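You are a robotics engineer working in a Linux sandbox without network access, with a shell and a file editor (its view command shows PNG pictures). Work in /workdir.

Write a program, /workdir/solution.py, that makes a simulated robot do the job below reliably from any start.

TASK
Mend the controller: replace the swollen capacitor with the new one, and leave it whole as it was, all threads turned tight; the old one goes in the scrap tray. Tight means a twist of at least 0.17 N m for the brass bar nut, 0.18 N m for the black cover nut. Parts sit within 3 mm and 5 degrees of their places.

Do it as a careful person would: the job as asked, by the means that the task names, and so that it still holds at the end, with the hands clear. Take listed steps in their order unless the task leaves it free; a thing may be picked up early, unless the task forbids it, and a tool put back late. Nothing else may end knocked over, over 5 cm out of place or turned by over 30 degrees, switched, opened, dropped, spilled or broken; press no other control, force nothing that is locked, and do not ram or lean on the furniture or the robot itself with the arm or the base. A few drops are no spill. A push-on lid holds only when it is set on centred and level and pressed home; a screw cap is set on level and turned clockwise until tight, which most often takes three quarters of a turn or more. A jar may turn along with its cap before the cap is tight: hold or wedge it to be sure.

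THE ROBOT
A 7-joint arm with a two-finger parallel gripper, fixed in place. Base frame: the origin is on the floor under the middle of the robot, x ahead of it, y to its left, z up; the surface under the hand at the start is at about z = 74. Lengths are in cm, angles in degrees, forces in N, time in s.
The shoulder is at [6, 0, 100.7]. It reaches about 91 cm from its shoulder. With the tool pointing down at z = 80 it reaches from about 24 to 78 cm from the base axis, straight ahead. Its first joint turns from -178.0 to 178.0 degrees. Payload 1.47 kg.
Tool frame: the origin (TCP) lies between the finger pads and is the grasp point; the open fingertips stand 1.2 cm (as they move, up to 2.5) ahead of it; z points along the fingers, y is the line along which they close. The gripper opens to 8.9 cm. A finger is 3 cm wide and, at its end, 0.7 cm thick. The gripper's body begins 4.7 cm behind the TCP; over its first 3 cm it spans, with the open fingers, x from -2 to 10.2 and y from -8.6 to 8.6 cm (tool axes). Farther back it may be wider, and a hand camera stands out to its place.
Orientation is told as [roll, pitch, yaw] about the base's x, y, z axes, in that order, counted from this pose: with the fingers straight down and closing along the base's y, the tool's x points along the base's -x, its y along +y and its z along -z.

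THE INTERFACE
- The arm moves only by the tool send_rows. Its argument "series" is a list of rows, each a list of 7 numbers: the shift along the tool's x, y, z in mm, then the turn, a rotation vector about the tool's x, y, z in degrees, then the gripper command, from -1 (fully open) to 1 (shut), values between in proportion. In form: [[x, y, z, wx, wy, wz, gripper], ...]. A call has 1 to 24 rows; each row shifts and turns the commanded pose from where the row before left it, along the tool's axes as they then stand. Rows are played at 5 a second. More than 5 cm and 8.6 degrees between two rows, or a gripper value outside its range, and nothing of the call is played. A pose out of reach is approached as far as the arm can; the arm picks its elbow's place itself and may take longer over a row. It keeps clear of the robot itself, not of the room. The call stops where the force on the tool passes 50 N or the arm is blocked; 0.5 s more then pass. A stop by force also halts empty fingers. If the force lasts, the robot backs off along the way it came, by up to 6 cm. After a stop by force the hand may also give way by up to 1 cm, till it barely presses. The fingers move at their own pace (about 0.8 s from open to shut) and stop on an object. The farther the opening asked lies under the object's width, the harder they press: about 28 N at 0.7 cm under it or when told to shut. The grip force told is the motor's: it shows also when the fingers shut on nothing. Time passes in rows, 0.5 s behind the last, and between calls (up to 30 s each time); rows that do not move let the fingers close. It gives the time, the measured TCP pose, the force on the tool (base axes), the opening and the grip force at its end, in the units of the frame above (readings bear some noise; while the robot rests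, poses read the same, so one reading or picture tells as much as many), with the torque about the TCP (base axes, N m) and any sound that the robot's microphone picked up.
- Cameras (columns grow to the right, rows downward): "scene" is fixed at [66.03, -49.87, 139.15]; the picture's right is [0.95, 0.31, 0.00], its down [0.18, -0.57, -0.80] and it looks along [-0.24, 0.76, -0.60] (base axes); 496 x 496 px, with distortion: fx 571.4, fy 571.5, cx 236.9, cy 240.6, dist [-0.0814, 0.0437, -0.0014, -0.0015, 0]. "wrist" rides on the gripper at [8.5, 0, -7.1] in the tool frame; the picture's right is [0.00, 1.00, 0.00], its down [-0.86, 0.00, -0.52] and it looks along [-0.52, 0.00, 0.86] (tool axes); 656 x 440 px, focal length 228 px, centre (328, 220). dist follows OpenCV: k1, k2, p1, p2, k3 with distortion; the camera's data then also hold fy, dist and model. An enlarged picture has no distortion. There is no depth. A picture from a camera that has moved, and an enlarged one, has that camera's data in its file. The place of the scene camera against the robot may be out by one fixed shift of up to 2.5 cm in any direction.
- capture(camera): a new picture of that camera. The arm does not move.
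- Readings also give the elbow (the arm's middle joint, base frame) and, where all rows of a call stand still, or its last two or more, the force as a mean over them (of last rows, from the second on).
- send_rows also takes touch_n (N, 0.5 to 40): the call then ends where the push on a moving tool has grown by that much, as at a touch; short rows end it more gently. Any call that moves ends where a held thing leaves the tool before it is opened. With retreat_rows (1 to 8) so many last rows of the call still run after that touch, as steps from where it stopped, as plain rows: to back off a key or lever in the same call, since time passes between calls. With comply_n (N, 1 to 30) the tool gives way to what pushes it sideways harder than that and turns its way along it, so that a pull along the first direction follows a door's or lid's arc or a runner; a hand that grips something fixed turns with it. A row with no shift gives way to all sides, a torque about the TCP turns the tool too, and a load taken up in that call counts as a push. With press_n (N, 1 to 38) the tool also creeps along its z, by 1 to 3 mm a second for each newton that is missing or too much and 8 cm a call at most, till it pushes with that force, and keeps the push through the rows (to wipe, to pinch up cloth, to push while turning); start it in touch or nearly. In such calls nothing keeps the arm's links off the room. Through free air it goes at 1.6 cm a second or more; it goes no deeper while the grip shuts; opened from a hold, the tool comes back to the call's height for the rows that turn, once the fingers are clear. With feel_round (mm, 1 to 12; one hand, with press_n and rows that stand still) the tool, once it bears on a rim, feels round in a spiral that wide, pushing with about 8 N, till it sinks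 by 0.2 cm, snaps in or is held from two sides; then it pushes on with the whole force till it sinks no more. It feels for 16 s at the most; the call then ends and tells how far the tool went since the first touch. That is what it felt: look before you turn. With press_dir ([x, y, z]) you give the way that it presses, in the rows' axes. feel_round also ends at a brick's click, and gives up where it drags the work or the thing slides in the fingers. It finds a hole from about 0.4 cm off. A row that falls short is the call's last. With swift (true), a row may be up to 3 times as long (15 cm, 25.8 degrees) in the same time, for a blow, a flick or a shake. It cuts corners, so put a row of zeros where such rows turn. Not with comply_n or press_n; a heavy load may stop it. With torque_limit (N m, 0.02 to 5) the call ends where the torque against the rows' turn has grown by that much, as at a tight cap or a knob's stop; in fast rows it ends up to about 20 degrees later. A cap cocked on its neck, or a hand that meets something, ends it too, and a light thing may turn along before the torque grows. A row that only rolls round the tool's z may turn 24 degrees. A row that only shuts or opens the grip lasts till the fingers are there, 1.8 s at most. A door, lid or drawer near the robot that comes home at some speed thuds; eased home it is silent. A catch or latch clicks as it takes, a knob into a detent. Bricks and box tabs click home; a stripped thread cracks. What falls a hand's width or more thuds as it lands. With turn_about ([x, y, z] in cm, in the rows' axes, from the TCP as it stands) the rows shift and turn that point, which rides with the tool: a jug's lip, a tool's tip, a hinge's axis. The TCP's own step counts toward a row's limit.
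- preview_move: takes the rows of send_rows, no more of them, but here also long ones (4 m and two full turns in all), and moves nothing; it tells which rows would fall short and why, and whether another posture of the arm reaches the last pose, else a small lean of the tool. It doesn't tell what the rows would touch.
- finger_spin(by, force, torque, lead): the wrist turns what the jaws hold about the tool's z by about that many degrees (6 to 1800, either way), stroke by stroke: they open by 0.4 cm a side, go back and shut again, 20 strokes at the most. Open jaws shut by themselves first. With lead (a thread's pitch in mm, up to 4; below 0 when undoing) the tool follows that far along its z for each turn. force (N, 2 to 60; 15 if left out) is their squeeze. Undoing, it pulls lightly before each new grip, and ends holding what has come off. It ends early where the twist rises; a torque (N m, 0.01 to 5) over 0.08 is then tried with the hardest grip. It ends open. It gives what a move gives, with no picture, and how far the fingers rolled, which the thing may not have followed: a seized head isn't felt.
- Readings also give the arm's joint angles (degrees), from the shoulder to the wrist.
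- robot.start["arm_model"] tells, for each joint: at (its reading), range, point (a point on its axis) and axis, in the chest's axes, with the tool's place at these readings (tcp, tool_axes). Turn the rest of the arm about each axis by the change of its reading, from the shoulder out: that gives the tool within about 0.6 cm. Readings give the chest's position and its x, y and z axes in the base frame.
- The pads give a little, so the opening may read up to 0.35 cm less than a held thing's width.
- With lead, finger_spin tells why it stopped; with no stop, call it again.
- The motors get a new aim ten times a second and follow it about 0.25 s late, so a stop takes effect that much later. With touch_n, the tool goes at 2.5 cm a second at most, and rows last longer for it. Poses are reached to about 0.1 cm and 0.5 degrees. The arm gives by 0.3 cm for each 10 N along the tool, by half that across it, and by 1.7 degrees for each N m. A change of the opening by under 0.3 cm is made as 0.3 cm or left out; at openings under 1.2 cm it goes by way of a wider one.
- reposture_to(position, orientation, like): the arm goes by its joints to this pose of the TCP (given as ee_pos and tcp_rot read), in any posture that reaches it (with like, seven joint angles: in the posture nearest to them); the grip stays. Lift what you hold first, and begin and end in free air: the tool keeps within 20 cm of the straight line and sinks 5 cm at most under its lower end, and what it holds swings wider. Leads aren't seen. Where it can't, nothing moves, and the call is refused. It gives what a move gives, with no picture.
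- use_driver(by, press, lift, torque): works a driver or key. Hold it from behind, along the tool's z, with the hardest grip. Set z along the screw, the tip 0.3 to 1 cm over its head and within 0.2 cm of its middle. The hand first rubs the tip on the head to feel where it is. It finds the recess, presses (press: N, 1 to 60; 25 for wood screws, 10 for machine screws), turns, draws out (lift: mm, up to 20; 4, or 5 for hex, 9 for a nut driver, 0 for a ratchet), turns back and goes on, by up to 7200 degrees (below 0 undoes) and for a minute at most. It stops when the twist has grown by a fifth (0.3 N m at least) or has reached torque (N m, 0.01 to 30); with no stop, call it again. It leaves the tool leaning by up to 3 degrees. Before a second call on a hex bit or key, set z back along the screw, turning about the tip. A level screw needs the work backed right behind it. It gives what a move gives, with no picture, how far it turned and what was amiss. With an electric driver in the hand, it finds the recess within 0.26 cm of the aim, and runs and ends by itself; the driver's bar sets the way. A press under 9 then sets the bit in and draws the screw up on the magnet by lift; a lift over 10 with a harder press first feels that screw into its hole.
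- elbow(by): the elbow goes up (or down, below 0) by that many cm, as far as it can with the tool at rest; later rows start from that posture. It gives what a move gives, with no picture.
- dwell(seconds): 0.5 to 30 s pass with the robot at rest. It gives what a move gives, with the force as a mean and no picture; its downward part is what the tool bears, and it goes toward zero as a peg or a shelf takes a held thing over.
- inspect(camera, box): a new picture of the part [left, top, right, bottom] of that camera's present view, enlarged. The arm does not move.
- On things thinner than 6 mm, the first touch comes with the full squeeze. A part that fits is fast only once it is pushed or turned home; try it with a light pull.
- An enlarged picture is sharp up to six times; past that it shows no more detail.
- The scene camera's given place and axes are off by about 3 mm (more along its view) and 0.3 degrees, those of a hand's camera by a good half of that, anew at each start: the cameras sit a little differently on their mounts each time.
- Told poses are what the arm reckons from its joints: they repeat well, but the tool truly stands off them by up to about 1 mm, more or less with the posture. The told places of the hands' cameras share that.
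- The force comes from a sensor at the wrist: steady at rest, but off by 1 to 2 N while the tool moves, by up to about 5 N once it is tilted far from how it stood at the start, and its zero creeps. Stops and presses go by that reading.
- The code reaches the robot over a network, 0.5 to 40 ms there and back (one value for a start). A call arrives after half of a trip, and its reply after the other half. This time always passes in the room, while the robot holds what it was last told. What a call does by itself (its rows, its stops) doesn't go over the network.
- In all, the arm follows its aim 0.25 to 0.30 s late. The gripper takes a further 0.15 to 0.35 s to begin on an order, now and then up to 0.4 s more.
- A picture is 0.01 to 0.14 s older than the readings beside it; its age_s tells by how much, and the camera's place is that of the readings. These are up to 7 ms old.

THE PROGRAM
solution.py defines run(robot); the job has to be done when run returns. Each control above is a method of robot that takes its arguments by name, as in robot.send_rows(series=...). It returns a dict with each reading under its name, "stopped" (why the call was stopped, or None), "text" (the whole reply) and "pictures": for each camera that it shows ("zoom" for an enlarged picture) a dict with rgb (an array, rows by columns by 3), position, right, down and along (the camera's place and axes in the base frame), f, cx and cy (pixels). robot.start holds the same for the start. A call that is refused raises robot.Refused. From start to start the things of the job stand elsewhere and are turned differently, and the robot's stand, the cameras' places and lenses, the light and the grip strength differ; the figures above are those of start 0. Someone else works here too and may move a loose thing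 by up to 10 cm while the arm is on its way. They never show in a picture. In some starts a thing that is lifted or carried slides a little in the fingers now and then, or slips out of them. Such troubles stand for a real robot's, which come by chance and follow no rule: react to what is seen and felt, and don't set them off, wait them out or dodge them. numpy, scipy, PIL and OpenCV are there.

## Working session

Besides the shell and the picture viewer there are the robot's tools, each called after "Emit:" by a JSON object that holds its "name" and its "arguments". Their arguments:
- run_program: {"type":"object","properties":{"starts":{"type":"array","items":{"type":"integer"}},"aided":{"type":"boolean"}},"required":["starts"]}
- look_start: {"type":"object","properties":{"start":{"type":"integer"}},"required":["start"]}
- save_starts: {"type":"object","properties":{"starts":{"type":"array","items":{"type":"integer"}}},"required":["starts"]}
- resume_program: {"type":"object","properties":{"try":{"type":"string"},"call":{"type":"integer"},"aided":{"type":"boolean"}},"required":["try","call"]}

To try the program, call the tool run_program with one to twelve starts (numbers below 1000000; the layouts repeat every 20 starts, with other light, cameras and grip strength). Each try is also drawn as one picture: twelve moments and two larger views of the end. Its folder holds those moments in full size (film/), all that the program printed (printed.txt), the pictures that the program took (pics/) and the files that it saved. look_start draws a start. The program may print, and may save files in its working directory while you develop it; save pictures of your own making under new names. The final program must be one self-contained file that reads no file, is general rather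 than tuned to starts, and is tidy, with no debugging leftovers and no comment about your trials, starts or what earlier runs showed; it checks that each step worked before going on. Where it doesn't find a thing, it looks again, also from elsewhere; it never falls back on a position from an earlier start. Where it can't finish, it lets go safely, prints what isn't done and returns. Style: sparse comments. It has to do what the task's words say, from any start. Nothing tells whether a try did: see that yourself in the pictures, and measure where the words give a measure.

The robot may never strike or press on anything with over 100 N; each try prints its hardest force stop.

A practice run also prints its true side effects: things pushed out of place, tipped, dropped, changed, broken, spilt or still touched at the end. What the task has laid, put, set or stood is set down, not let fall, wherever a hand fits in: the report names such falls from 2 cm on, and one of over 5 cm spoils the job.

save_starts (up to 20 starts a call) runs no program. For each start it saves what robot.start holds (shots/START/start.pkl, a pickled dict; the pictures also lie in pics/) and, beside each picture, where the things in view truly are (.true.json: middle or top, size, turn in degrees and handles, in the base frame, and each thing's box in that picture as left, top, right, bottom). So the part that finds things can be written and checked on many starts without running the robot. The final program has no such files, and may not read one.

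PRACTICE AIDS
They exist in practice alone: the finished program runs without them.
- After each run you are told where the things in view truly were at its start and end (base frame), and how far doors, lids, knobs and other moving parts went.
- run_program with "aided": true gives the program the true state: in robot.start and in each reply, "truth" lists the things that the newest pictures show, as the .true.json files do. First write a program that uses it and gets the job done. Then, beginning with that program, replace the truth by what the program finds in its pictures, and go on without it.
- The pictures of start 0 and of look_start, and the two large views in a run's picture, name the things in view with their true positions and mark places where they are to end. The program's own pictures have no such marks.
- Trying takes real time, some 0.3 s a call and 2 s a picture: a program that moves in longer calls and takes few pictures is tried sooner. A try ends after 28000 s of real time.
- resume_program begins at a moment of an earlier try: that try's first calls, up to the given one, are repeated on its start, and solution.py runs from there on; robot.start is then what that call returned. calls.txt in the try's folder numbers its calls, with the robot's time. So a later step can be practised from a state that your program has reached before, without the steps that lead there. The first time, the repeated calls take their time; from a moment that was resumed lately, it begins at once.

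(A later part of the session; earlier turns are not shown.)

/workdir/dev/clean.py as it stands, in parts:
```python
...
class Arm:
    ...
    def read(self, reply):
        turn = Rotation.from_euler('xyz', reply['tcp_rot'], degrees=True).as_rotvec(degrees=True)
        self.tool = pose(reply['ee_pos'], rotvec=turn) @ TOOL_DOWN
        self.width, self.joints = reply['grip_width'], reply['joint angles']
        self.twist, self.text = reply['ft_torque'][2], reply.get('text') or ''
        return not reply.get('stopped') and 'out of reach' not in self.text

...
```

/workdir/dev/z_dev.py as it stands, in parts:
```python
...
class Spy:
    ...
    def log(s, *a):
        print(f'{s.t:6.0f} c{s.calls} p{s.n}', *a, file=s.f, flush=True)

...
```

```bash
cd /workdir && python - <<'E'
import re,glob,numpy as np
Z={'new capacitor':3.2,'clamp bar':6.55,'cover':6.2}
for f in sorted(glob.glob('/workdir/runs/02[4-9]_*/log.txt')+glob.glob('/workdir/runs/03*/log.txt')):
    t=open(f).read(); out=[]
    for n,z in Z.items():
        k=t.find(f'=== fitting the {n} True')
        if k<0: continue
        m=re.findall(r'check_hold '+n+r' (\S+) hold .*? at \[(.*?)\]',t[:k])
        out.append(round(float(m[-1][1].split()[2])-z,2))
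    c=re.findall(r'calibrate (\[.*?\])',t)
    if out: print(f[14:27],out,c[-1:] )
E
```

```text
025_start108/ [-0.13, -0.1, -0.15] ['[0.07 0.13 0.11]']
025_start109/ [0.11, 0.07] ['[-0.1  -0.12  0.25]']
026_start101/ [-0.12, -0.11, -0.14] ['[0.12 0.02 0.14]']
026_start103/ [0.12] ['[ 0.1  -0.08  0.04]']
026_start104/ [-0.06, -0.14] ['[ 0.35  0.01 -0.01]']
026_start109/ [0.08, 0.09, 0.05] ['[-0.08 -0.12  0.27]']
026_start112/ [-0.11, -0.12, -0.15] ['[0.02 0.01 0.16]']
027_start102/ [-0.13, -0.19, -0.17] ['[0.02 0.   0.23]']
027_start103/ [0.08, 0.02] ['[ 0.08 -0.08  0.04]']
027_start104/ [-0.14, -0.14] ['[ 0.36  0.   -0.  ]']
027_start106/ [-0.2, -0.24, -0.18] ['[0.25 0.13 0.02]']
027_start107/ [-0.05] ['[0.1  0.08 0.06]']
027_start114/ [-0.1, -0.12, -0.09] ['[ 0.05  0.24 -0.18]']
030_start201/ [0.0, -0.06, -0.12] ['[-0.05  0.28  0.57]']
030_start205/ [0.03, 0.02, -0.01] ['[0.19 0.18 0.18]']
030_start208/ [0.01, -0.05, -0.01] ['[0.26 0.12 0.13]']
030_start209/ [0.01, 0.03, -0.07] ['[0.02 0.19 0.18]']
030_start211/ [0.07, -0.02, 0.01] ['[ 0.29 -0.01 -0.17]']
030_start213/ [-0.14, -0.1, -0.18] ['[0.11 0.01 0.11]']
030_start214/ [-0.1, -0.16, -0.12] ['[-0.15 -0.1   0.21]']
030_start215/ [-0.06, -0.1, -0.09] ['[ 0.05  0.04 -0.12]']
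030_start216/ [-0.1, -0.12, -0.16] ['[0.   0.17 0.19]']
030_start218/ [-0.07, -0.11, -0.11] ['[0.16 0.09 0.05]']
030_start219/ [-0.03, -0.08, -0.06] ['[-0.13  0.05  0.2 ]']
031_start200/ [0.08] []
032_start302/ [0.04, 0.12, 0.0] ['[-0.11  0.03  0.28]']
032_start306/ [-0.01, 0.0, -0.05] ['[-0.18  0.14  0.36]']
032_start307/ [0.14, 0.1] ['[-0.19  0.13  0.47]']
032_start312/ [0.06, 0.11, 0.02] ['[-0.07  0.14  0.27]']
032_start317/ [-0.01, -0.09, -0.04] ['[0.22 0.15 0.16]']
033_start400/ [0.03, 0.07, 0.01] ['[-0.04 -0.21  0.23]']
033_start401/ [0.06, 0.14, 0.04] ['[ 0.11 -0.04  0.27]']
033_start402/ [-0.15, -0.37, -0.16] ['[-0.04 -0.09  0.14]']
033_start403/ [-0.11, -0.11, -0.15] ['[-0.03  0.12 -0.03]']
033_start405/ [-0.08, -0.08, -0.14] ['[ 0.04  0.08 -0.1 ]']
033_start407/ [-0.04, -0.04, -0.07] ['[ 0.06 -0.1  -0.17]']
033_start408/ [-0.14, -0.22, -0.22] ['[0.07 0.08 0.12]']
033_start409/ [-0.11, -0.14, -0.15] ['[0.05 0.2  0.  ]']
033_start411/ [-0.11, -0.17, -0.13] ['[ 0.12 -0.17  0.02]']
033_start413/ [0.08, 0.02, 0.02] ['[-0.1   0.09  0.25]']
033_start416/ [0.16, 0.15, 0.17] ['[0.09 0.07 0.15]']
035_start1006 [0.07, 0.06, 0.03] ['[-0.07  0.14  0.25]']
035_start1009 [0.09, 0.15, 0.08] ['[ 0.31 -0.09  0.07]']
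038_start502/ [0.13, 0.06, 0.04] ['[0.01 0.11 0.2 ]']
038_start506/ [0.13, 0.11, 0.08] ['[ 0.14 -0.11  0.04]']
038_start510/ [0.01, 0.01, -0.03] ['[-0.01  0.06  0.35]']
038_start512/ [0.04, -0.01, -0.01] ['[-0.2   0.11  0.12]']
038_start513/ [-0.06, -0.12, -0.12] ['[ 0.26 -0.09 -0.12]']
038_start514/ [0.14, 0.11, 0.1] ['[0.11 0.11 0.22]']
038_start515/ [0.11, 0.14, 0.1] ['[0.1  0.08 0.09]']
038_start516/ [0.09, -0.18, -0.14] ['[-0.09  0.06  0.13]']
038_start517/ [-0.1, -0.11, -0.16] ['[-0.1  -0.12 -0.07]']
038_start518/ [-0.14, -0.11, -0.16] ['[-0.12  0.05  0.3 ]']
038_start519/ [-0.12, -0.16, -0.16] ['[-0.05  0.13 -0.09]']
038_start526/ [0.02, 0.02, 0.01] ['[0.01 0.03 0.14]']
```

```bash
cd /workdir && ls dev && wc -l dev/[a-h]_*.py && cat dev/d_parts.py
```

```text
__pycache__
a_head.py
b_arm.py
ba.pkl
ba.py
c_shape.py
clean.py
collect.py
d_parts.py
e_view.py
ed.py
ex1.py
ex_flip.py
ex_settle.py
f_hand.py
final_v1.py
g_eye.py
gb.py
h_job.py
lg.sh
lib0.py
lib1.py
mk.sh
models.py
mont.py
old
pm.py
rect.py
rv.py
st.py
vd.py
x_drop.py
x_drop_travel.py
x_resume.py
xb.py
z_dev.py
  120 dev/a_head.py
  101 dev/b_arm.py
   86 dev/c_shape.py
  220 dev/d_parts.py
  155 dev/e_view.py
  114 dev/f_hand.py
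  158 dev/g_eye.py
  247 dev/h_job.py
 1201 total


def nut_solids(radius, height, colour):
    top = height / 2
    return [drum(radius - 0.09, (top, top)), drum(0.32, (top, top)), drum(0.8, (-top, 0.5 - top)),
            drum(0.4, (-top, -top)), drum(radius, (0.62 - top, top - 0.15), colour=colour),
            drum(radius - 0.09, (0.5 - top, top), colour=colour, drawn=False)]


def capacitor_solids():
    along_y = pose(rotvec=(-90, 0, 0))
    cups = [drum(0.62, (4.4, 4.9), (x, 0), frame=along_y) for x in (-1.1, 1.1)]
    return [*cups, block((-1.2, 1.2), (4.9, 5.7), (0, 0), drawn=False),
            drum(2.26, (-4.4, 4.4), frame=along_y), drum(2.26, (-2, 2), frame=along_y, colour='pale')]


def walls(x, y, thickness, height):
    return [wall for side in (-1, 1) for wall in (
        block((-x, x), (side * y, side * (y - thickness)), (0, height), drawn=False),
        block((side * x, side * (x - thickness)), (-y, y), (0, height), drawn=False))]


def chassis_solids():
    plate = (-11.6, 11.6), (-8.6, 8.6)
    floor = [block(*plate, (0, 0.52), drawn=False), block(*plate, (0.52, 0.52), colour='pale')]
    choke = [block((-9.35, -4.65), (4.35, 6.3), (0.5, 4.6)), block((-8.4, -5.6), (3.5, 7.1), (0.5, 4), drawn=False)]
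    contactor = [block((4.6, 9.47), (3.05, 6.55), (0.5, 4.7), colour='black'),
                 block((5.05, 9.13), (4.35, 6.25), (4.7, 4.7))]
    terminals, socket = block((5.04, 9.84), (-6.62, -4.62), (0.5, 1.9)), block((1.1, 3), (-3.58, 0.58), (0.5, 2.3))
    end_stop = block((-9.07, -8.63), (-2.7, -0.3), (0.5, 3.9))
    solids = [*floor, *choke, *contactor, terminals, socket, end_stop, *walls(10.7, 7.7, 0.3, 2.0)]
    for centre, shoulder, top in ((5.5, 0), 9.3, 10.37), ((-2.2, -5.7), 5.5, 6.67), ((-2.2, 2.7), 5.5, 6.67):
        solids += [drum(0.48, (0.5, shoulder), centre, drawn=False), drum(0.29, (shoulder, top), centre)]
    return solids


def cover_solids():
    return [block((-11, 11), (-8, 8), (0, 9), drawn=False), block((-11, 11), (-8, 8), (9, 9), colour='pale'),
            block((-7.49, 1.49), (-6.48, -3.12), (9, 9), colour='yellow'), drum(0.45, (9, 9), (5.5, 0)),
            block((-5, 1), (-0.7, 0.7), (9, 11.2), drawn=False)]


def bar_solids():
    return [block((-1.1, 1.1), (-5.51, 5.51), (-1, -0.71), colour='red'),
            block((-0.6, 0.6), (-1.5, 1.5), (-0.7, 0.95), colour='red', drawn=False),
            block((-0.58, 0.58), (-1.48, 1.48), (0.95, 0.95)),
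            drum(0.4, (-0.71, -0.71), (0, -4.2)), drum(0.4, (-0.71, -0.71), (0, 4.2))]


def tray_solids():
    return [block((-7.93, 7.93), (-4.92, 4.92), (3.35, 3.35)), *walls(7.9, 4.9, 0.3, 3.35),
            block((-7.6, 7.6), (-4.6, 4.6), (0, 0.4), colour='orange', drawn=False)]


def cradle_solids():
    return [block((x - 0.4, x + 0.4), (y - 0.45, y + 0.45), (-2.6, 0.5)) for x in (-2.8, 2.8) for y in (-2.8, 3.4)]


def bench_solids():
    """The table, the kit board, and steps that take in the room in which the leaflet leans."""
    return [block((-60, 60), (-22, 45), (-20, -1)), block((-36, 34), (-17, 11), (-2, -0.1)),
            *[block((-25, 40), (12.5 + 0.55 * z, 45), (0, z + 5)) for z in range(0, 25, 5)]]


def finger_solids(opening):
    tip = np.interp(opening, [0, 2.4, 3.2, 4.5, 6, 7.5, 8.9], [2.45, 2.53, 2.5, 2.36, 2.14, 1.76, 1.25])
    layers = [(1.31, -0.03, 0.09, 4, 0.28), (1.58, 0.09, 0.71, 4, 0.29),
              (1.28, 0.71, 1.18, 4, 1.73), (1.7, 0.3, 2.6, 7, 3.3)]
    return [block((-x, x), (side * (opening / 2 + inner), side * (opening / 2 + outer)), (tip - back, tip - front),
                  drawn=back == 4) for side in (-1, 1) for x, inner, outer, back, front in layers]


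def hand_points(opening):
    palm = lattice(np.linspace(-2, 10.2, 26), np.linspace(-8.6, 8.6, 36), [-4.7])
    knuckles = lattice((-1.5, 0, 1.5), (-opening / 2 - 2.6, opening / 2 + 2.6), [-1])
    links = np.linspace(knuckles, lattice((-1.5, 0, 1.5), (-7.4, 7.4), [-4.7]), 6)
    return np.vstack([surface(finger_solids(opening))[::2], *links, palm])


class Part:
    """A thing of the job, which is seated, held, parked or astray.

    It can lie at several attitudes, turned about its y axis. For each, symmetry tells the turn about the vertical
    after which it is the same. Grasps count from its foot, the seat and the parking spot from the chassis.
    """

    def __init__(self, name, solids, seat=None, parking=None, grasps=(), symmetry=None, good_match=0.42):
        self.name, self.solids, self.seat, self.parking, self.good_match = name, solids, seat, parking, good_match
        self.grasps, self.symmetry = grasps, symmetry or {0: 360}
        self.attitudes, self.points = list(self.symmetry), surface(solids)
        self.size = np.linalg.norm(self.points[:, :2], axis=1).max()
        self.fine_step, self.coarse_step = 0.14 + 0.012 * self.size, 0.18 + 0.05 * self.size
        self.place, self.state = None, 'parked' if seat is None else 'seated'

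    @property
    def attitude(self):
        return min(self.attitudes, key=lambda angle: tilt_of(self.place @ tipped(-angle)))

    @property
    def yaws(self):
        return range(0, 360, self.symmetry[self.attitude])

    @property
    def foot(self):
        return self.place @ inverse(self.stance(self.attitude))

    def stance(self, attitude):
        return shifted(tipped(attitude), -apply(tipped(attitude), self.points)[:, 2].min() * UP)

    def lying(self, foot):
        return [foot @ pose(yaw=yaw) @ self.stance(self.attitude) for yaw in self.yaws]

    def all_round(self, spot, attitude):
        stance = self.stance(attitude)
        return [pose(spot, yaw) @ stance for yaw in np.arange(0, self.symmetry[attitude], min(20, 70 / self.size))]

    def put(self, place):
        """Notes the place; a part that is nearly level is taken to be level."""
        self.place = place
        if tilt_of(self.foot) < min(7, 35 / self.size):
            self.place = pose(place[:3, 3], yaw_of(self.foot)) @ tipped(self.attitude)

    def doubt(self):
        if self.state == 'parked':
            self.state = 'astray'

    def width(self, hold):
        x, y, z = apply(hold, self.points).T
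        return 2 * abs(y[(abs(x) < 1.6) & (z < 2.6)]).max(initial=0)


class Nut(Part):
    def __init__(self, name, solids, seat, parking, stroke, good_match):
        grasps = [pointing_down((0, 0, 2.9), yaw) for yaw in (0, 90, 180, 270)]
        super().__init__(name, solids, pose(seat), pose(parking), grasps, {0: 30, 90: 360, 180: 30}, good_match)
        self.stroke = stroke

    def put(self, place):
        super().put(place @ pose(yaw=np.degrees(np.arctan2(-place[2, 1], -place[2, 0]))))


class Bar(Part):
    def __init__(self):
        grasps = [pointing_down((0, 0, 3.15), yaw) for yaw in (90, -90)]
        super().__init__('clamp bar', bar_solids(), pose((-2.2, -1.5, 6.55)), pose((-6, -14, 0), 90), grasps,
                         {0: 180, **dict.fromkeys((-106, -35, -70, -143), 360), 180: 180}, good_match=0.65)

    def put(self, place):
        super().put(place @ pose(yaw=180 if place[2, 0] < 0 else 0))


class Capacitor(Part):
    def __init__(self, name, good_match):
        grasps = [pose((0, -0.5, 2.26)) @ tipped(lean) @ pointing_down((0, 0, 1.2), yaw)
                  for lean in sorted(steps(24, 3), key=abs) for yaw in (90, -90)]
        super().__init__(name, capacitor_solids(), pose((-4.05, -1.5, 3.2), -90), pose((15.5, 5.5, 0)), grasps,
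                         dict.fromkeys((0, 90, -30, 30, -60, 60, -90), 360), good_match)

    def put(self, place):
        super().put(place @ tipped(180 if place[2, 2] < 0 else 0))


class Kit:
    """The things of the job and what is known of their places."""

    def __init__(self):
        self.chassis = Part('chassis', chassis_solids(), pose())
        self.cover = Part('cover', cover_solids(), pose((0, 0, 0.6)), pose((-26, 2, 0)),
                          [pointing_down((-0.7, 0, 11.9), yaw) for yaw in (0, 180)])
        self.bar = Bar()
        self.cover_nut = Nut('cover nut', nut_solids(1.6, 2.0, 'black'), (5.5, 0, 10.6), (15.5, -2, 0),
                             stroke=240, good_match=0.5)
        self.bar_nut = Nut('bar nut', nut_solids(1.25, 1.7, 'brass'), (-2.2, -5.7, 6.7), (5, -12.5, 0),
                           stroke=84, good_match=0.6)
        self.old = Capacitor('swollen capacitor', good_match=0.5)
        self.new = Capacitor('new capacitor', good_match=0.6)
        self.new.state = 'parked'
        self.tray = Part('scrap tray', tray_solids(), symmetry={0: 180})
        self.cradle, self.bench = Part('cradle', cradle_solids()), Part('bench', bench_solids())
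        self.parts = list(vars(self).values())

    @property
    def controller(self):
        """The part that shows where the controller stands."""
        return self.cover if self.cover.state == 'seated' else self.chassis

    def heading(self, part):
        """The yaw along the bench."""
        return bearing(part.place) - 90 if self.chassis.place is None else yaw_of(self.chassis.place)

    def seat(self, part):
        return self.chassis.place @ part.seat

    def note(self, part, place):
        part.put(place)
        if part is self.controller:
            chassis = pose((*place[:2, 3], BOARD_HEIGHT), yaw_of(place))
            for other in self.parts:
                if other.state == 'seated':
                    other.place = chassis @ other.seat

    def bodies(self, *without):
        return [(part.solids, part.place) for part in self.parts if part.place is not None and part not in without]

    def has_room(self, part, points):
        """Tells for each point whether it lies over the bench and outside the other things."""
        if self.bench.place is None:
            return np.full(len(points), True)
        over_bench = np.all(abs(apply(inverse(self.bench.place), points)[:, :2] + (0, 4)) < (44, 18), axis=1)
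        return over_bench & np.isinf(first_hit(self.bodies(part), points, points))

    def plausibility(self, part, place):
        """Falls from one to zero as the part would sink into the table or into other things."""
        if self.bench.place is None:
            return float(abs(place[2, 3] - BOARD_HEIGHT) < 3 and tilt_of(place) < 10)
        points = apply(place, part.points) + 0.4 * UP
        return 1.0 if part.state == 'seated' else np.isinf(first_hit(self.bodies(part), points, points)).mean() ** 3

    def relief(self, *without, margin=0.0):
        return Relief(self.bodies(*without), margin)
```

```bash
cd /workdir && cat dev/f_hand.py && cat dev/g_eye.py
```

```text
class Hand(Arm):
    """Moves about the kit and carries its parts. The hold is the load's pose in the tool's frame."""

    def __init__(self, robot, kit):
        super().__init__(robot)
        self.kit, self.failures = kit, []
        self.load, self.hold, self.held_width = None, None, 0.0

    def play(self, rows, **options):
        played, part = super().play(rows, **options), self.load
        if part and ('left the tool' in self.text or self.width < self.held_width - 0.6):
            self.release('astray')
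            part.place = self.kit.relief(part).settle(part.points, part.place)
            raise Trouble(f'the {part.name} slipped out')
        return played

    def travel(self, goal, opening=FULL_OPENING):
        """Goes to the goal, or as near above it as is clear, passing just over the things on the way."""
        if abs(self.joints[2]) > 30 and not self.load:
            self.untwist()
        opening = 0.0 if self.load else opening
        points = np.vstack([hand_points(self.width),
                            apply(self.hold, self.load.points) if self.load else hand_points(opening)])
        relief = self.kit.relief(self.load, margin=1)
        floors = [relief.settle(points, tool)[2, 3] + CLEARANCE for tool in (self.tool, *self.path(goal, 1.0))]
        end = max(floors[-1], goal[2, 3])
        cruise = max(*floors, end, min(self.tool[2, 3], BOARD_HEIGHT + 17))
        if self.tool[2, 3] < max(floors) - 0.3:
            self.glide(at_height(self.tool, max(floors)))
        if not self.go(at_height(goal, cruise)):
            raise Trouble('the arm was stopped on its way')
        if opening != self.opening:
            self.grip(opening)
        if end < cruise - 0.3:
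            self.glide(at_height(goal, end))

    def strains(self, tools, part, width):
        """How awkward each pose is, by crowding, reach, the last joint's stop, lean and the turn to get there."""
        costs = np.array([200 * max(0, forearm_span(tool) - LONGEST_SPAN) + max(0, abs(wrist_at(tool)) - 145) ** 2
                          + tilt_of(tool @ TOOL_DOWN) ** 2 / 20 + abs(self.turn_to(tool)) / 200 for tool in tools])
        points = np.vstack([hand_points(width), hand_points(width + 1.4)])
        for margin, weight in (0, 120), (0.4, 30):
            relief = self.kit.relief(part, margin=margin)
            costs += [weight * np.sqrt(max(0, relief.depths(apply(tool, points)).max() + 0.2)) for tool in tools]
        return costs

    def placing_strains(self, targets, holds, part, width):
        """The strain for each hold and target; targets away from the first count as detours."""
        strains = self.strains([target @ inverse(hold) for hold in holds for target in targets], part, width)
        return strains.reshape(len(holds), -1) + [30 * (distance(target, targets[0]) > 3) for target in targets]

    def best_grasp(self, part, targets):
        """The grasp that suits both ends of the way. A stray part may be taken off its middle, higher or aslant."""
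        changes = lattice(steps(0.6, 0.2) * min(part.size, 5), (0, 0.3, 0.6), steps(45, 15))
        grasps, costs = [], []
        for slide, rise, lean in changes if part.state == 'astray' else [(0, 0, 0)]:
            change = pose((slide, 0, 2.5 - rise - abs(lean) / 42)) @ tipped(lean) @ pose((0, 0, -2.5))
            for grasp in [part.foot @ pose(yaw=yaw) @ usual @ change for yaw in part.yaws for usual in part.grasps]:
                grasps.append(grasp)
                costs.append(8 * abs(slide) + 30 * rise + 1000 * (part.width(inverse(grasp) @ part.place) < 1)
                             + 100 * sum(gap(grasp, failed) < 1 for failed in self.failures))
        width = part.width(inverse(part.foot @ part.grasps[0]) @ part.place)
        costs += self.strains(grasps, part, width)
        best = np.argsort(costs)[:500]
        holds = [inverse(grasps[index]) @ part.place for index in best]
        return grasps[best[np.argmin(costs[best] + self.placing_strains(targets, holds, part, width).min(1))]]

    def best_target(self, targets):
        return targets[self.placing_strains(targets, [self.hold], self.load, self.width).argmin()]

    def take(self, part, grasp):
        hold = inverse(grasp) @ part.place
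        width = part.width(hold)
        if distance(grasp, within_reach(grasp)) > 0.25:
            raise Trouble(f'the {part.name} is out of reach')
        self.travel(grasp, width + 1.1)
        if self.feel(grasp, 5, step=0.3):
            self.grip(0)
        if not 0.7 * width < self.width < width + 0.4:
            self.grip(width + 1.1)
            self.failures.append(grasp)
            part.doubt()
            raise Trouble(f'the fingers did not get hold of the {part.name}')
        self.load, self.hold, self.held_width = part, hold, self.width

    def lower(self, target):
        """Brings the load straight down on the target and tells whether it came to bear."""
        goal = target @ inverse(self.hold)
        self.go(at_height(goal, self.tool[2, 3]))
        return not (self.feel(shifted(goal, 0.6 * UP), 5, step=0.25) and self.feel(shifted(goal, -0.8 * UP), 3))

    def release(self, state):
        part, self.load = self.load, None
        part.state = state
        part.put(self.tool @ self.hold)
        self.grip(self.held_width + 1)

    def regrip(self, goal):
        self.opening = self.held_width + 0.7
        self.play([self.row(), *self.roll_rows(-self.turn_to(goal))])
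        if distance(self.tool, goal) > 0.08:
            self.go(goal, touch_n=6)
        self.grip(0)

    def tug(self):
        """Tells whether the load comes away under a light pull."""
        start = self.tool
        self.feel(shifted(start, 0.9 * UP), 4, step=0.1)
        if self.tool[2, 3] > start[2, 3] + 0.7:
            return True
        self.go(start)
        return False


class Eye:
    """Finds the parts in the pictures."""

    def __init__(self, robot, hand, kit):
        self.robot, self.hand, self.kit = robot, hand, kit
        self.camera, self.camera_tool = View(robot.capture(camera='wrist')['pictures']['wrist']), hand.tool
        self.mount_error, self.gains = np.zeros(3), 1.0

    def look(self, part=None, around=None, margin=1.5):
        """A picture from the wrist, enlarged around some points, in which other things may hide the part."""
        hand, size = self.hand, self.camera.size
        hand.rest()
        if around is None:
            picture = self.robot.capture(camera='wrist')['pictures']['wrist']
        else:
            points = (around[:, None] + lattice((-margin, margin), (-margin, margin))).reshape(-1, 3)
            pixels = self.camera.project(apply(self.camera_tool @ inverse(hand.tool), points)).clip(0, size)
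            half = size / 2 * max(1 / 6, *np.ptp(pixels, axis=0) / size)
            centre = np.clip((pixels.min(0) + pixels.max(0)) / 2, half, size - half)
            box = [int(round(value)) for value in (*centre - half, *centre + half)]
            picture = self.robot.inspect(camera='wrist', box=box)['pictures']['zoom']
        screens = [*self.kit.bodies(part, hand.load), (finger_solids(hand.width), hand.tool)]
        if hand.load not in (None, part):
            screens.append((hand.load.solids, hand.tool @ hand.hold))
        return View(picture, hand.tool[:3, :3] @ self.mount_error, self.gains, screens)

    def view_of(self, part, height, beyond, yaw, margin=1.5):
        points = apply(part.place, part.points)
        over = pointing_down((*part.place[:2, 3], points[:, 2].max() + height), yaw)
        self.hand.travel(over @ pose((-beyond, 0, 0)))
        return self.look(part, points, margin)

    def calibrate(self):
        """Finds the camera's colour cast and its seat on the mount from the fingers against the grey cover."""
        hand = self.hand
        hand.travel(self.kit.cover.place @ pointing_down((-6, 0, 17.5), 0), 4.5)
        view = self.look(around=apply(hand.tool, lattice((-2, 2), (-3, 3), (-1, 2.5))), margin=0.5)
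        view.screens = ()
        seen, support = refine(finger_solids(hand.width), hand.tool, [view], [0.3] * 3 + [0.01] * 3, hand.tool, 0.6)
        if support < 0.25:
            raise Trouble('the fingers did not show against the cover')
        self.mount_error = self.mount_error + (inverse(seen) @ hand.tool)[:3, 3]
        self.gains = 155 / np.percentile(view.rgb, 60, axis=(0, 1))

    def locate(self, part):
        if part.state == 'seated' and part is not self.kit.controller:
            self.locate(self.kit.controller)
        if part.state == 'astray' or not self.spot(part):
            part.doubt()
            self.seek(part, part.place)
            if not self.spot(part):
                self.seek(part, part.place)

    def spot(self, part):
        """Looks for the part where it should be and notes its exact place."""
        height = 0 if self.hand.load else 4 + 0.55 * part.size
        views = [self.view_of(part, height, 8.5 - 0.62 * part.size, self.kit.heading(part))]
        guesses = [turned(part.place, yaw * UP) for yaw in (0, -3, 3, -6, 6)]
        _, place = search(part.solids, guesses, views, 1.5, part.fine_step)[0]
        place, _ = refine(part.solids, place, views, [1, 1, 0.001, 0.001, 0.001, 3], reach=0.3)
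        return self.accept(part, self.match(part, place, views), place)

    def match(self, part, place, views):
        return self.kit.plausibility(part, place) * search(part.solids, [place], views, 0, part.fine_step)[0][0]

    def accept(self, part, match, place):
        if match > part.good_match:
            self.kit.note(part, place)
        return match > part.good_match

    def seek(self, part, near):
        """Examines one candidate after the other until there is no doubt, or else takes the best of them."""
        last, best = part.place, (0, None)
        for guess in self.scan(part, near):
            best = max(best, self.examine(part, guess), key=lambda entry: entry[0])
            part.place = last
            if best[0] > part.good_match + 0.12:
                break
        if not self.accept(part, *best):
            raise Trouble(f'the {part.name} was not found')

    def scan(self, part, near):
        """Yields candidates seen from high up, first around a likely place and then farther to both sides."""
        bench = self.kit.bench.place
        if bench is None:
            others = [pose(SHOULDER, swing) @ shifted(near, -SHOULDER) for swing in (25, -25, 50, -50)]
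        else:
            others = sorted((bench @ pose((x, -4, 0)) for x in (-26, 0, 24)), key=partial(distance, near))
        for station in near, *others:
            station = at_height(station, BOARD_HEIGHT)
            self.hand.travel(pointing_down((*station[:2, 3], OUTLOOK_HEIGHT), bearing(station) - 90))
            view = self.look(part, station[None, :3, 3], 14 + part.size)
            places = self.candidates(part, view, station[:3, 3] + lattice(steps(5, 5), steps(5, 5)))
            yield from sorted(places[:4], key=lambda place: distance(place, station) > 14 + part.size)

    def candidates(self, part, view, spots=()):
        """Places where the picture may show the part, at patches of its colour or at given spots, the best first."""
        mark, relief = [solid for solid in part.solids if solid.colour][-1], self.kit.relief(part)
        centre, radius = mark.corners.mean(0), np.sqrt(np.ptp(mark.corners[:, :2], axis=0).prod()) / 2
        height = apply(part.stance(0), centre)[2]
        patches = view.patches(mark.colour, radius, height, relief)
        found, places = [], []
        for spot in [*patches[self.kit.has_room(part, patches + height * UP)][:8], *spots]:
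            spot = spot + relief.depths(spot) * UP
            guesses = [shifted(guess, (spot - apply(guess, centre)) * (1, 1, 0))
                       for attitude in part.attitudes[:2] for guess in part.all_round(spot, attitude)]
            _, place = search(part.solids, guesses, [view], 2.5, part.coarse_step)[0]
            found += search(part.solids, [place], [view], 0, part.coarse_step)
        for match, place in sorted(found, key=lambda entry: -entry[0]):
            if match > 0.2 and all(distance(place, other) > 2 for other in places):
                places.append(place)
        return places

    def examine(self, part, guess):
        """Looks at a spot from four sides and from above, and fits the part there at any height and in any attitude."""
        part.place, height, step = guess, 6 + part.size, part.coarse_step
        sides = [*[(3 - 0.7 * height, side) for side in (45, 135, -135, -45)], (6, -90)]
        views = [self.view_of(part, height, beyond, bearing(guess) + side, margin=3) for beyond, side in sides]
        spot, radius = part.foot[:3, 3], 1.5 + 0.3 * part.size
        heights = np.arange(BOARD_HEIGHT - 1 - spot[2], self.kit.relief(part, margin=3).depths(spot) + 1, step)

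        def fits(guesses, heights, count):
            found = search(part.solids, guesses, views, radius, step, heights)
            found[3:] = sorted(found[3:], key=lambda entry: -entry[0] * self.kit.plausibility(part, entry[1]))
            return [refine(part.solids, place, views, [1, 1, 1, 15, 15, 15], reach=2 * step)[0]
                    for _, place in found[:count]]

        def evidence(place):
            return self.match(part, place, views) ** 3 * sum(len(view.outline(part.solids, place)[0]) for view in views)

        places = [fits([pitched(place, pitch) for place in part.all_round(spot, attitude)], heights, 1)[0]
                  for pitch, attitude in zip((45, 0, 0), (0, *part.attitudes))]
        for pitches, count in (steps(60, 15), 6), ((0, 180), 24):
            leaning = [pitched(place, pitch) @ tipped(roll)
                       for place in places for pitch in pitches for roll in range(0, 360, 30)]
            places = [max(*places, *fits(leaning, steps(3, step), count), key=evidence)]
        return self.match(part, *places, views), *places

    def check_hold(self):
        """Measures how the load has slid and tilted in the fingers."""
        hand, part = self.hand, self.hand.load
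        views = [self.look(part, apply(hand.tool @ hand.hold, part.points), 0.7)]
        pads, spread = hand.tool @ pose((0, 0, 1.8)), [0.1 if isinstance(part, Nut) else 0.2, 0.03, 0.4, 0.3, 3, 0.5]
        fits = [refine(part.solids, hand.tool @ shifted(hand.hold, slide * UP), views, spread, pads, 0.4)
                for slide in (0, 0.4, 0.8)]
        place, support = max(fits, key=lambda fit: fit[1])
        if support > GOOD_SUPPORT:
            hand.hold = inverse(hand.tool) @ place

    def stud_seat(self, nut):
        """The nut's seat, centred on the stud's tip as seen from straight above."""
        kit, seat = self.kit, self.kit.seat(nut)
        self.hand.travel(seat @ pointing_down((8.5, 0, 6), 0))
        view = self.look(kit.chassis, seat[None, :3, 3])
        place, support = refine([drum(0.29, (-0.3, -0.3))], seat, [view], [0.3] * 2 + [0.001] * 4, reach=0.2)
        return place if support > GOOD_SUPPORT else seat
```

```bash
cd /workdir && cat dev/h_job.py
```

```text
class Job:
    """The steps of the repair. Each of them can start again from whatever a failed try has left."""

    def __init__(self, robot):
        self.robot, self.kit = robot, Kit()
        self.hand = Hand(robot, self.kit)
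        self.eye = Eye(robot, self.hand, self.kit)
        self.overviews = []

    def steps(self):
        kit = self.kit
        in_the_way = [kit.cover_nut, kit.cover, kit.bar_nut, kit.bar]
        return [('finding the things', self.survey),
                *[(f'taking off the {part.name}', partial(self.put_aside, part)) for part in in_the_way],
                (f'scrapping the {kit.old.name}', self.scrap),
                *[(f'fitting the {part.name}', partial(self.fit, part)) for part in (kit.new, *in_the_way[::-1])]]

    def attempt(self, name, step):
        for _ in range(7):
            try:
                step()
                return True
            except (Trouble, self.robot.Refused) as trouble:
                print(f'While {name}: {trouble}.')
                self.empty_hand()
        return False

    def empty_hand(self):
        hand = self.hand
        with suppress(Trouble, self.robot.Refused):
            if hand.load and hand.load.state == 'held':
                self.set_down(self.parking_places(hand.load), 0.8)
                hand.release('astray')
        with suppress(Trouble, self.robot.Refused):
            if hand.load:
                hand.feel(at_height(hand.tool, BOARD_HEIGHT), 4, step=0.3)
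                hand.release('seated' if hand.load.state == 'seated' else 'astray')

    def withdraw(self):
        with suppress(Trouble, self.robot.Refused):
            self.hand.glide(at_height(self.hand.tool, OUTLOOK_HEIGHT))

    def survey(self):
        hand, eye, kit = self.hand, self.eye, self.kit
        hand.untwist()
        for part in kit.parts:
            part.place = None
        hints = eye.candidates(kit.cover, View(self.robot.capture(camera='scene')['pictures']['scene']))
        eye.seek(kit.cover, hints[0] if hints else pose(SHOULDER + (45, 0, 0)))
        kit.bench.place = kit.chassis.place
        eye.calibrate()
        self.overviews = []
        for x in -24, 12:
            hand.travel(at_height(kit.chassis.place @ pointing_down((x, -8, 0), 0), OUTLOOK_HEIGHT))
            self.overviews.append(eye.look())
        outlook = hand.tool
        eye.seek(kit.tray, outlook)
        eye.seek(kit.new, outlook)
        kit.cradle.place = kit.new.place

    def parking_places(self, part):
        """Spots to leave the part at, the handiest first, each with the turns that it may have there."""
        home = self.kit.cradle.place
        if part is not self.kit.new:
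            return self.free_spots(part)
        if distance(part.place, home) < 1:
            return [[home @ tipped(part.attitude - 30 * np.sign(part.attitude))]]
        # The board serves as a halt where the cradle's ribs would block the fingers.
        halt = [place for place in self.free_spots(part)[0] if gap(place, part.place) > 5]
        return [[home @ tipped(part.attitude + roll) for roll in steps(30, 30)] + halt]

    def free_spots(self, part):
        relief, ranked = self.kit.relief(part, margin=1.5), []
        for offset in lattice(steps(24, 2), steps(24, 2)):
            foot = self.kit.chassis.place @ shifted(part.parking, offset)
            floor = apply(foot, part.points * (0.9, 0.9, 0))
            bare = np.any([view.frames(floor) & view.coloured('blue', floor) for view in self.overviews], axis=0)
            barred = relief.depths(floor).max() > 0.2 or forearm_span(foot @ part.grasps[0]) > LONGEST_SPAN
            ranked.append((np.linalg.norm(offset) + 100 * barred - 40 * bare.mean(), foot))
        return [part.lying(foot) for _, foot in sorted(ranked, key=lambda entry: entry[0])[:4]]

    def pick(self, part, targets):
        if isinstance(part, Nut) and part.state == 'seated':
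            self.undo(part)
        else:
            self.hand.take(part, self.hand.best_grasp(part, targets))
        part.state = 'held'

    def set_down(self, places, tolerance):
        """Tries one place after the other until the load comes to bear at its due height."""
        hand = self.hand
        for targets in places:
            target = hand.best_target(targets)
            hand.travel(target @ inverse(hand.hold))
            self.eye.check_hold()
            if hand.lower(target):
                self.eye.check_hold()
                place = hand.tool @ hand.hold
                if abs(place[2, 3] - target[2, 3]) < tolerance:
                    hand.hold = inverse(hand.tool) @ at_height(place, target[2, 3])
                    return
        raise Trouble(f'the {hand.load.name} did not go down to its place')

    def carry(self, part, places, state):
        self.pick(part, places[0])
        self.set_down(places, 0.4 if state == 'seated' else 0.8)
        self.hand.release(state)

    def put_aside(self, part):
        """Gets the part to lie upright and out of the way, wherever and however it lies now."""
        for moves in range(8):
            self.eye.locate(part)
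            places = self.parking_places(part)
            in_the_clear = any(gap(part.place, place) < 2 for place in places[0])
            if tilt_of(part.place) < 1 and (part.state == 'parked' or moves and in_the_clear):
                part.state = 'parked'
                return
            if part.attitude and isinstance(part, Nut):
                self.turn_nut_over(part)
            elif part.attitude and part is self.kit.bar and in_the_clear:
                self.push_bar_over(part)
            else:
                self.carry(part, places, 'parked' if part.state == 'seated' else 'astray')
        raise Trouble(f'the {part.name} does not come to lie upright')

    def scrap(self):
        old, tray = self.kit.old, self.kit.tray

        def places():
            return [[tray.place @ pose((0, y, 0.4), yaw) @ old.stance(old.attitude) for yaw in (-90, 90)]
                    for y in (0, 0.5, -0.5)]

        def scrapped():
            self.eye.locate(old)
            return np.all(abs(apply(inverse(tray.place), old.place[:3, 3]) - (0, 0, 2.6)) < (4, 3, 0.5))

        if not scrapped():
            self.pick(old, places()[0])
            self.eye.locate(tray)
            self.set_down(places(), 0.8)
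            self.hand.release('parked')
            if not scrapped():
                raise Trouble(f'the {old.name} is not in the tray')

    def fit(self, part):
        eye, kit = self.eye, self.kit
        if part.state != 'parked':
            self.put_aside(part)
        eye.locate(kit.controller)
        seat = eye.stud_seat(part) if isinstance(part, Nut) else kit.seat(part)
        self.put_aside(part)
        if isinstance(part, Nut):
            self.screw_on(part, seat)
            eye.locate(kit.controller)
            seat = kit.seat(part)
        else:
            self.carry(part, [[seat @ pose(nudge, yaw) for yaw in part.yaws] for nudge in NUDGES], 'seated')
        part.place = seat
        if not eye.spot(part) or distance(part.place, seat) > 0.35:
            part.state = 'seated' if isinstance(part, Nut) else 'astray'
            raise Trouble(f'the {part.name} does not sit in its place')

    def stroke_start(self, nut, place, sense):
        """The grasp from which a stroke begins; the sense is 1 for tightening and -1 for undoing."""
        grasp = place @ inverse(nut.stance(0)) @ nut.grasps[0]
        return pointing_down(grasp[:3, 3], yaw_of(self.kit.chassis.place) - 90 + sense * nut.stroke / 2)

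    def undo(self, nut):
        hand, start = self.hand, self.stroke_start(nut, nut.place, -1)
        hand.take(nut, start)
        for turn in range(nut.stroke, MOST_THREAD_TURN, nut.stroke):
            hand.roll(-nut.stroke, THREAD_LEAD)
            if not nut.stroke < turn < LEAST_THREAD_TURN and hand.tug():
                return
            hand.regrip(shifted(start, min(THREAD_LEAD * turn / 360, THREAD_LENGTH) * UP))
        raise Trouble(f'the {nut.name} does not come off')

    def screw_on(self, nut, seat):
        hand, mouth = self.hand, shifted(seat, THREAD_LENGTH * UP)
        start, idle = self.stroke_start(nut, mouth, 1), hand.twist
        self.pick(nut, [turned(mouth, yaw * UP) for yaw in nut.yaws])
        twists = []
        for turn in range(self.start_thread(nut, mouth, start), MOST_THREAD_TURN, nut.stroke):
            hand.regrip(shifted(start, -min(THREAD_LEAD * turn / 360, THREAD_LENGTH) * UP))
            early = turn < LEAST_THREAD_TURN
            for piece in [nut.stroke] if early else [12] * (nut.stroke // 12):
                hand.roll(piece, THREAD_LEAD)
                twists.append(hand.twist - idle)
                if early and twists[-1] > TIGHT:
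                    raise Trouble(f'the {nut.name} binds before it is down')
                if twists[-1] > 1.6 * TIGHT or sum(twist > TIGHT for twist in twists[-6:]) >= 3:
                    hand.release('seated')
                    return
        raise Trouble(f'the {nut.name} does not get tight')

    def start_thread(self, nut, mouth, start):
        """Sets the nut on the stud and turns it under a light push until it withstands a pull. Returns the turn."""
        hand, strokes = self.hand, 400 // nut.stroke + 1
        for nudge in NUDGES:
            self.set_down([[pose(apply(mouth, nudge), yaw_of(start @ hand.hold))]], 1.0)
            for stroke in range(strokes):
                if stroke:
                    hand.regrip(shifted(start, mouth[:3, :3] @ nudge))
                hand.roll(nut.stroke, press_n=4)
            if not hand.tug():
                nut.state = 'seated'
                return strokes * nut.stroke
        raise Trouble(f'the {nut.name} does not catch its thread')

    def turn_nut_over(self, nut):
        """Gives the nut a quarter turn on top of the cover, where the leaning hand has room."""
        stage, attitude = self.kit.cover.place @ pose((6, -3.8, 9)), nut.attitude
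        foot = pose((*nut.place[:2, 3], stage[2, 3]), yaw_of(stage if attitude == 180 else nut.foot))
        if distance(foot, stage) > 2 or abs(wrap(yaw_of(foot) - yaw_of(stage))) > 20:
            self.carry(nut, [nut.lying(stage) if attitude == 180 else [stage @ nut.stance(90)]], 'astray')
            return
        # The head is held where the corners of the fingers clear the ground at both leans.
        head, leans = (0, 0, 0.25), np.radians([60, -30])
        heights = [apply(nut.stance(angle), head)[2] for angle in (attitude, attitude - 90)]
        downward = np.c_[-np.sin(leans), np.cos(leans)]
        x, z = np.linalg.solve(downward, abs(downward) @ (1.5, 2.5) + 0.1 - heights)
        nut.place = foot @ nut.stance(attitude)
        self.hand.take(nut, pointing_down(apply(nut.place, head), yaw_of(foot)) @ tipped(60) @ pose((-x, 0, -z)))
        nut.state = 'held'
        self.set_down([[stage @ nut.stance(attitude - 90)]], 0.8)
        self.hand.release('astray')

    def push_bar_over(self, bar):
        """Sweeps the open fingers across the bar, one on each side of its knob, away from the table's edge."""
        hand, bar.state = self.hand, 'astray'
        way = bar.foot[:3, 0] * np.sign(bar.foot[:3, 0] @ self.kit.bench.place[:3, 1])
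        starts = [shifted(bar.foot @ pointing_down((0, 0, 3.7), yaw), -3.2 * way) for yaw in (0, 180)]
        start = starts[hand.strains(starts, bar, 4).argmin()]
        hand.travel(start, 5)
        hand.glide(start, 6)
        hand.feel(shifted(start, 4.5 * way), 8, step=0.3)


def run(robot):
    job = Job(robot)
    remaining = job.steps()
    while remaining and job.attempt(*remaining[0]):
        remaining.pop(0)
    job.withdraw()
    print(f'Not done: {", ".join(name for name, _ in remaining)}.' if remaining else 'The controller is mended.')
```

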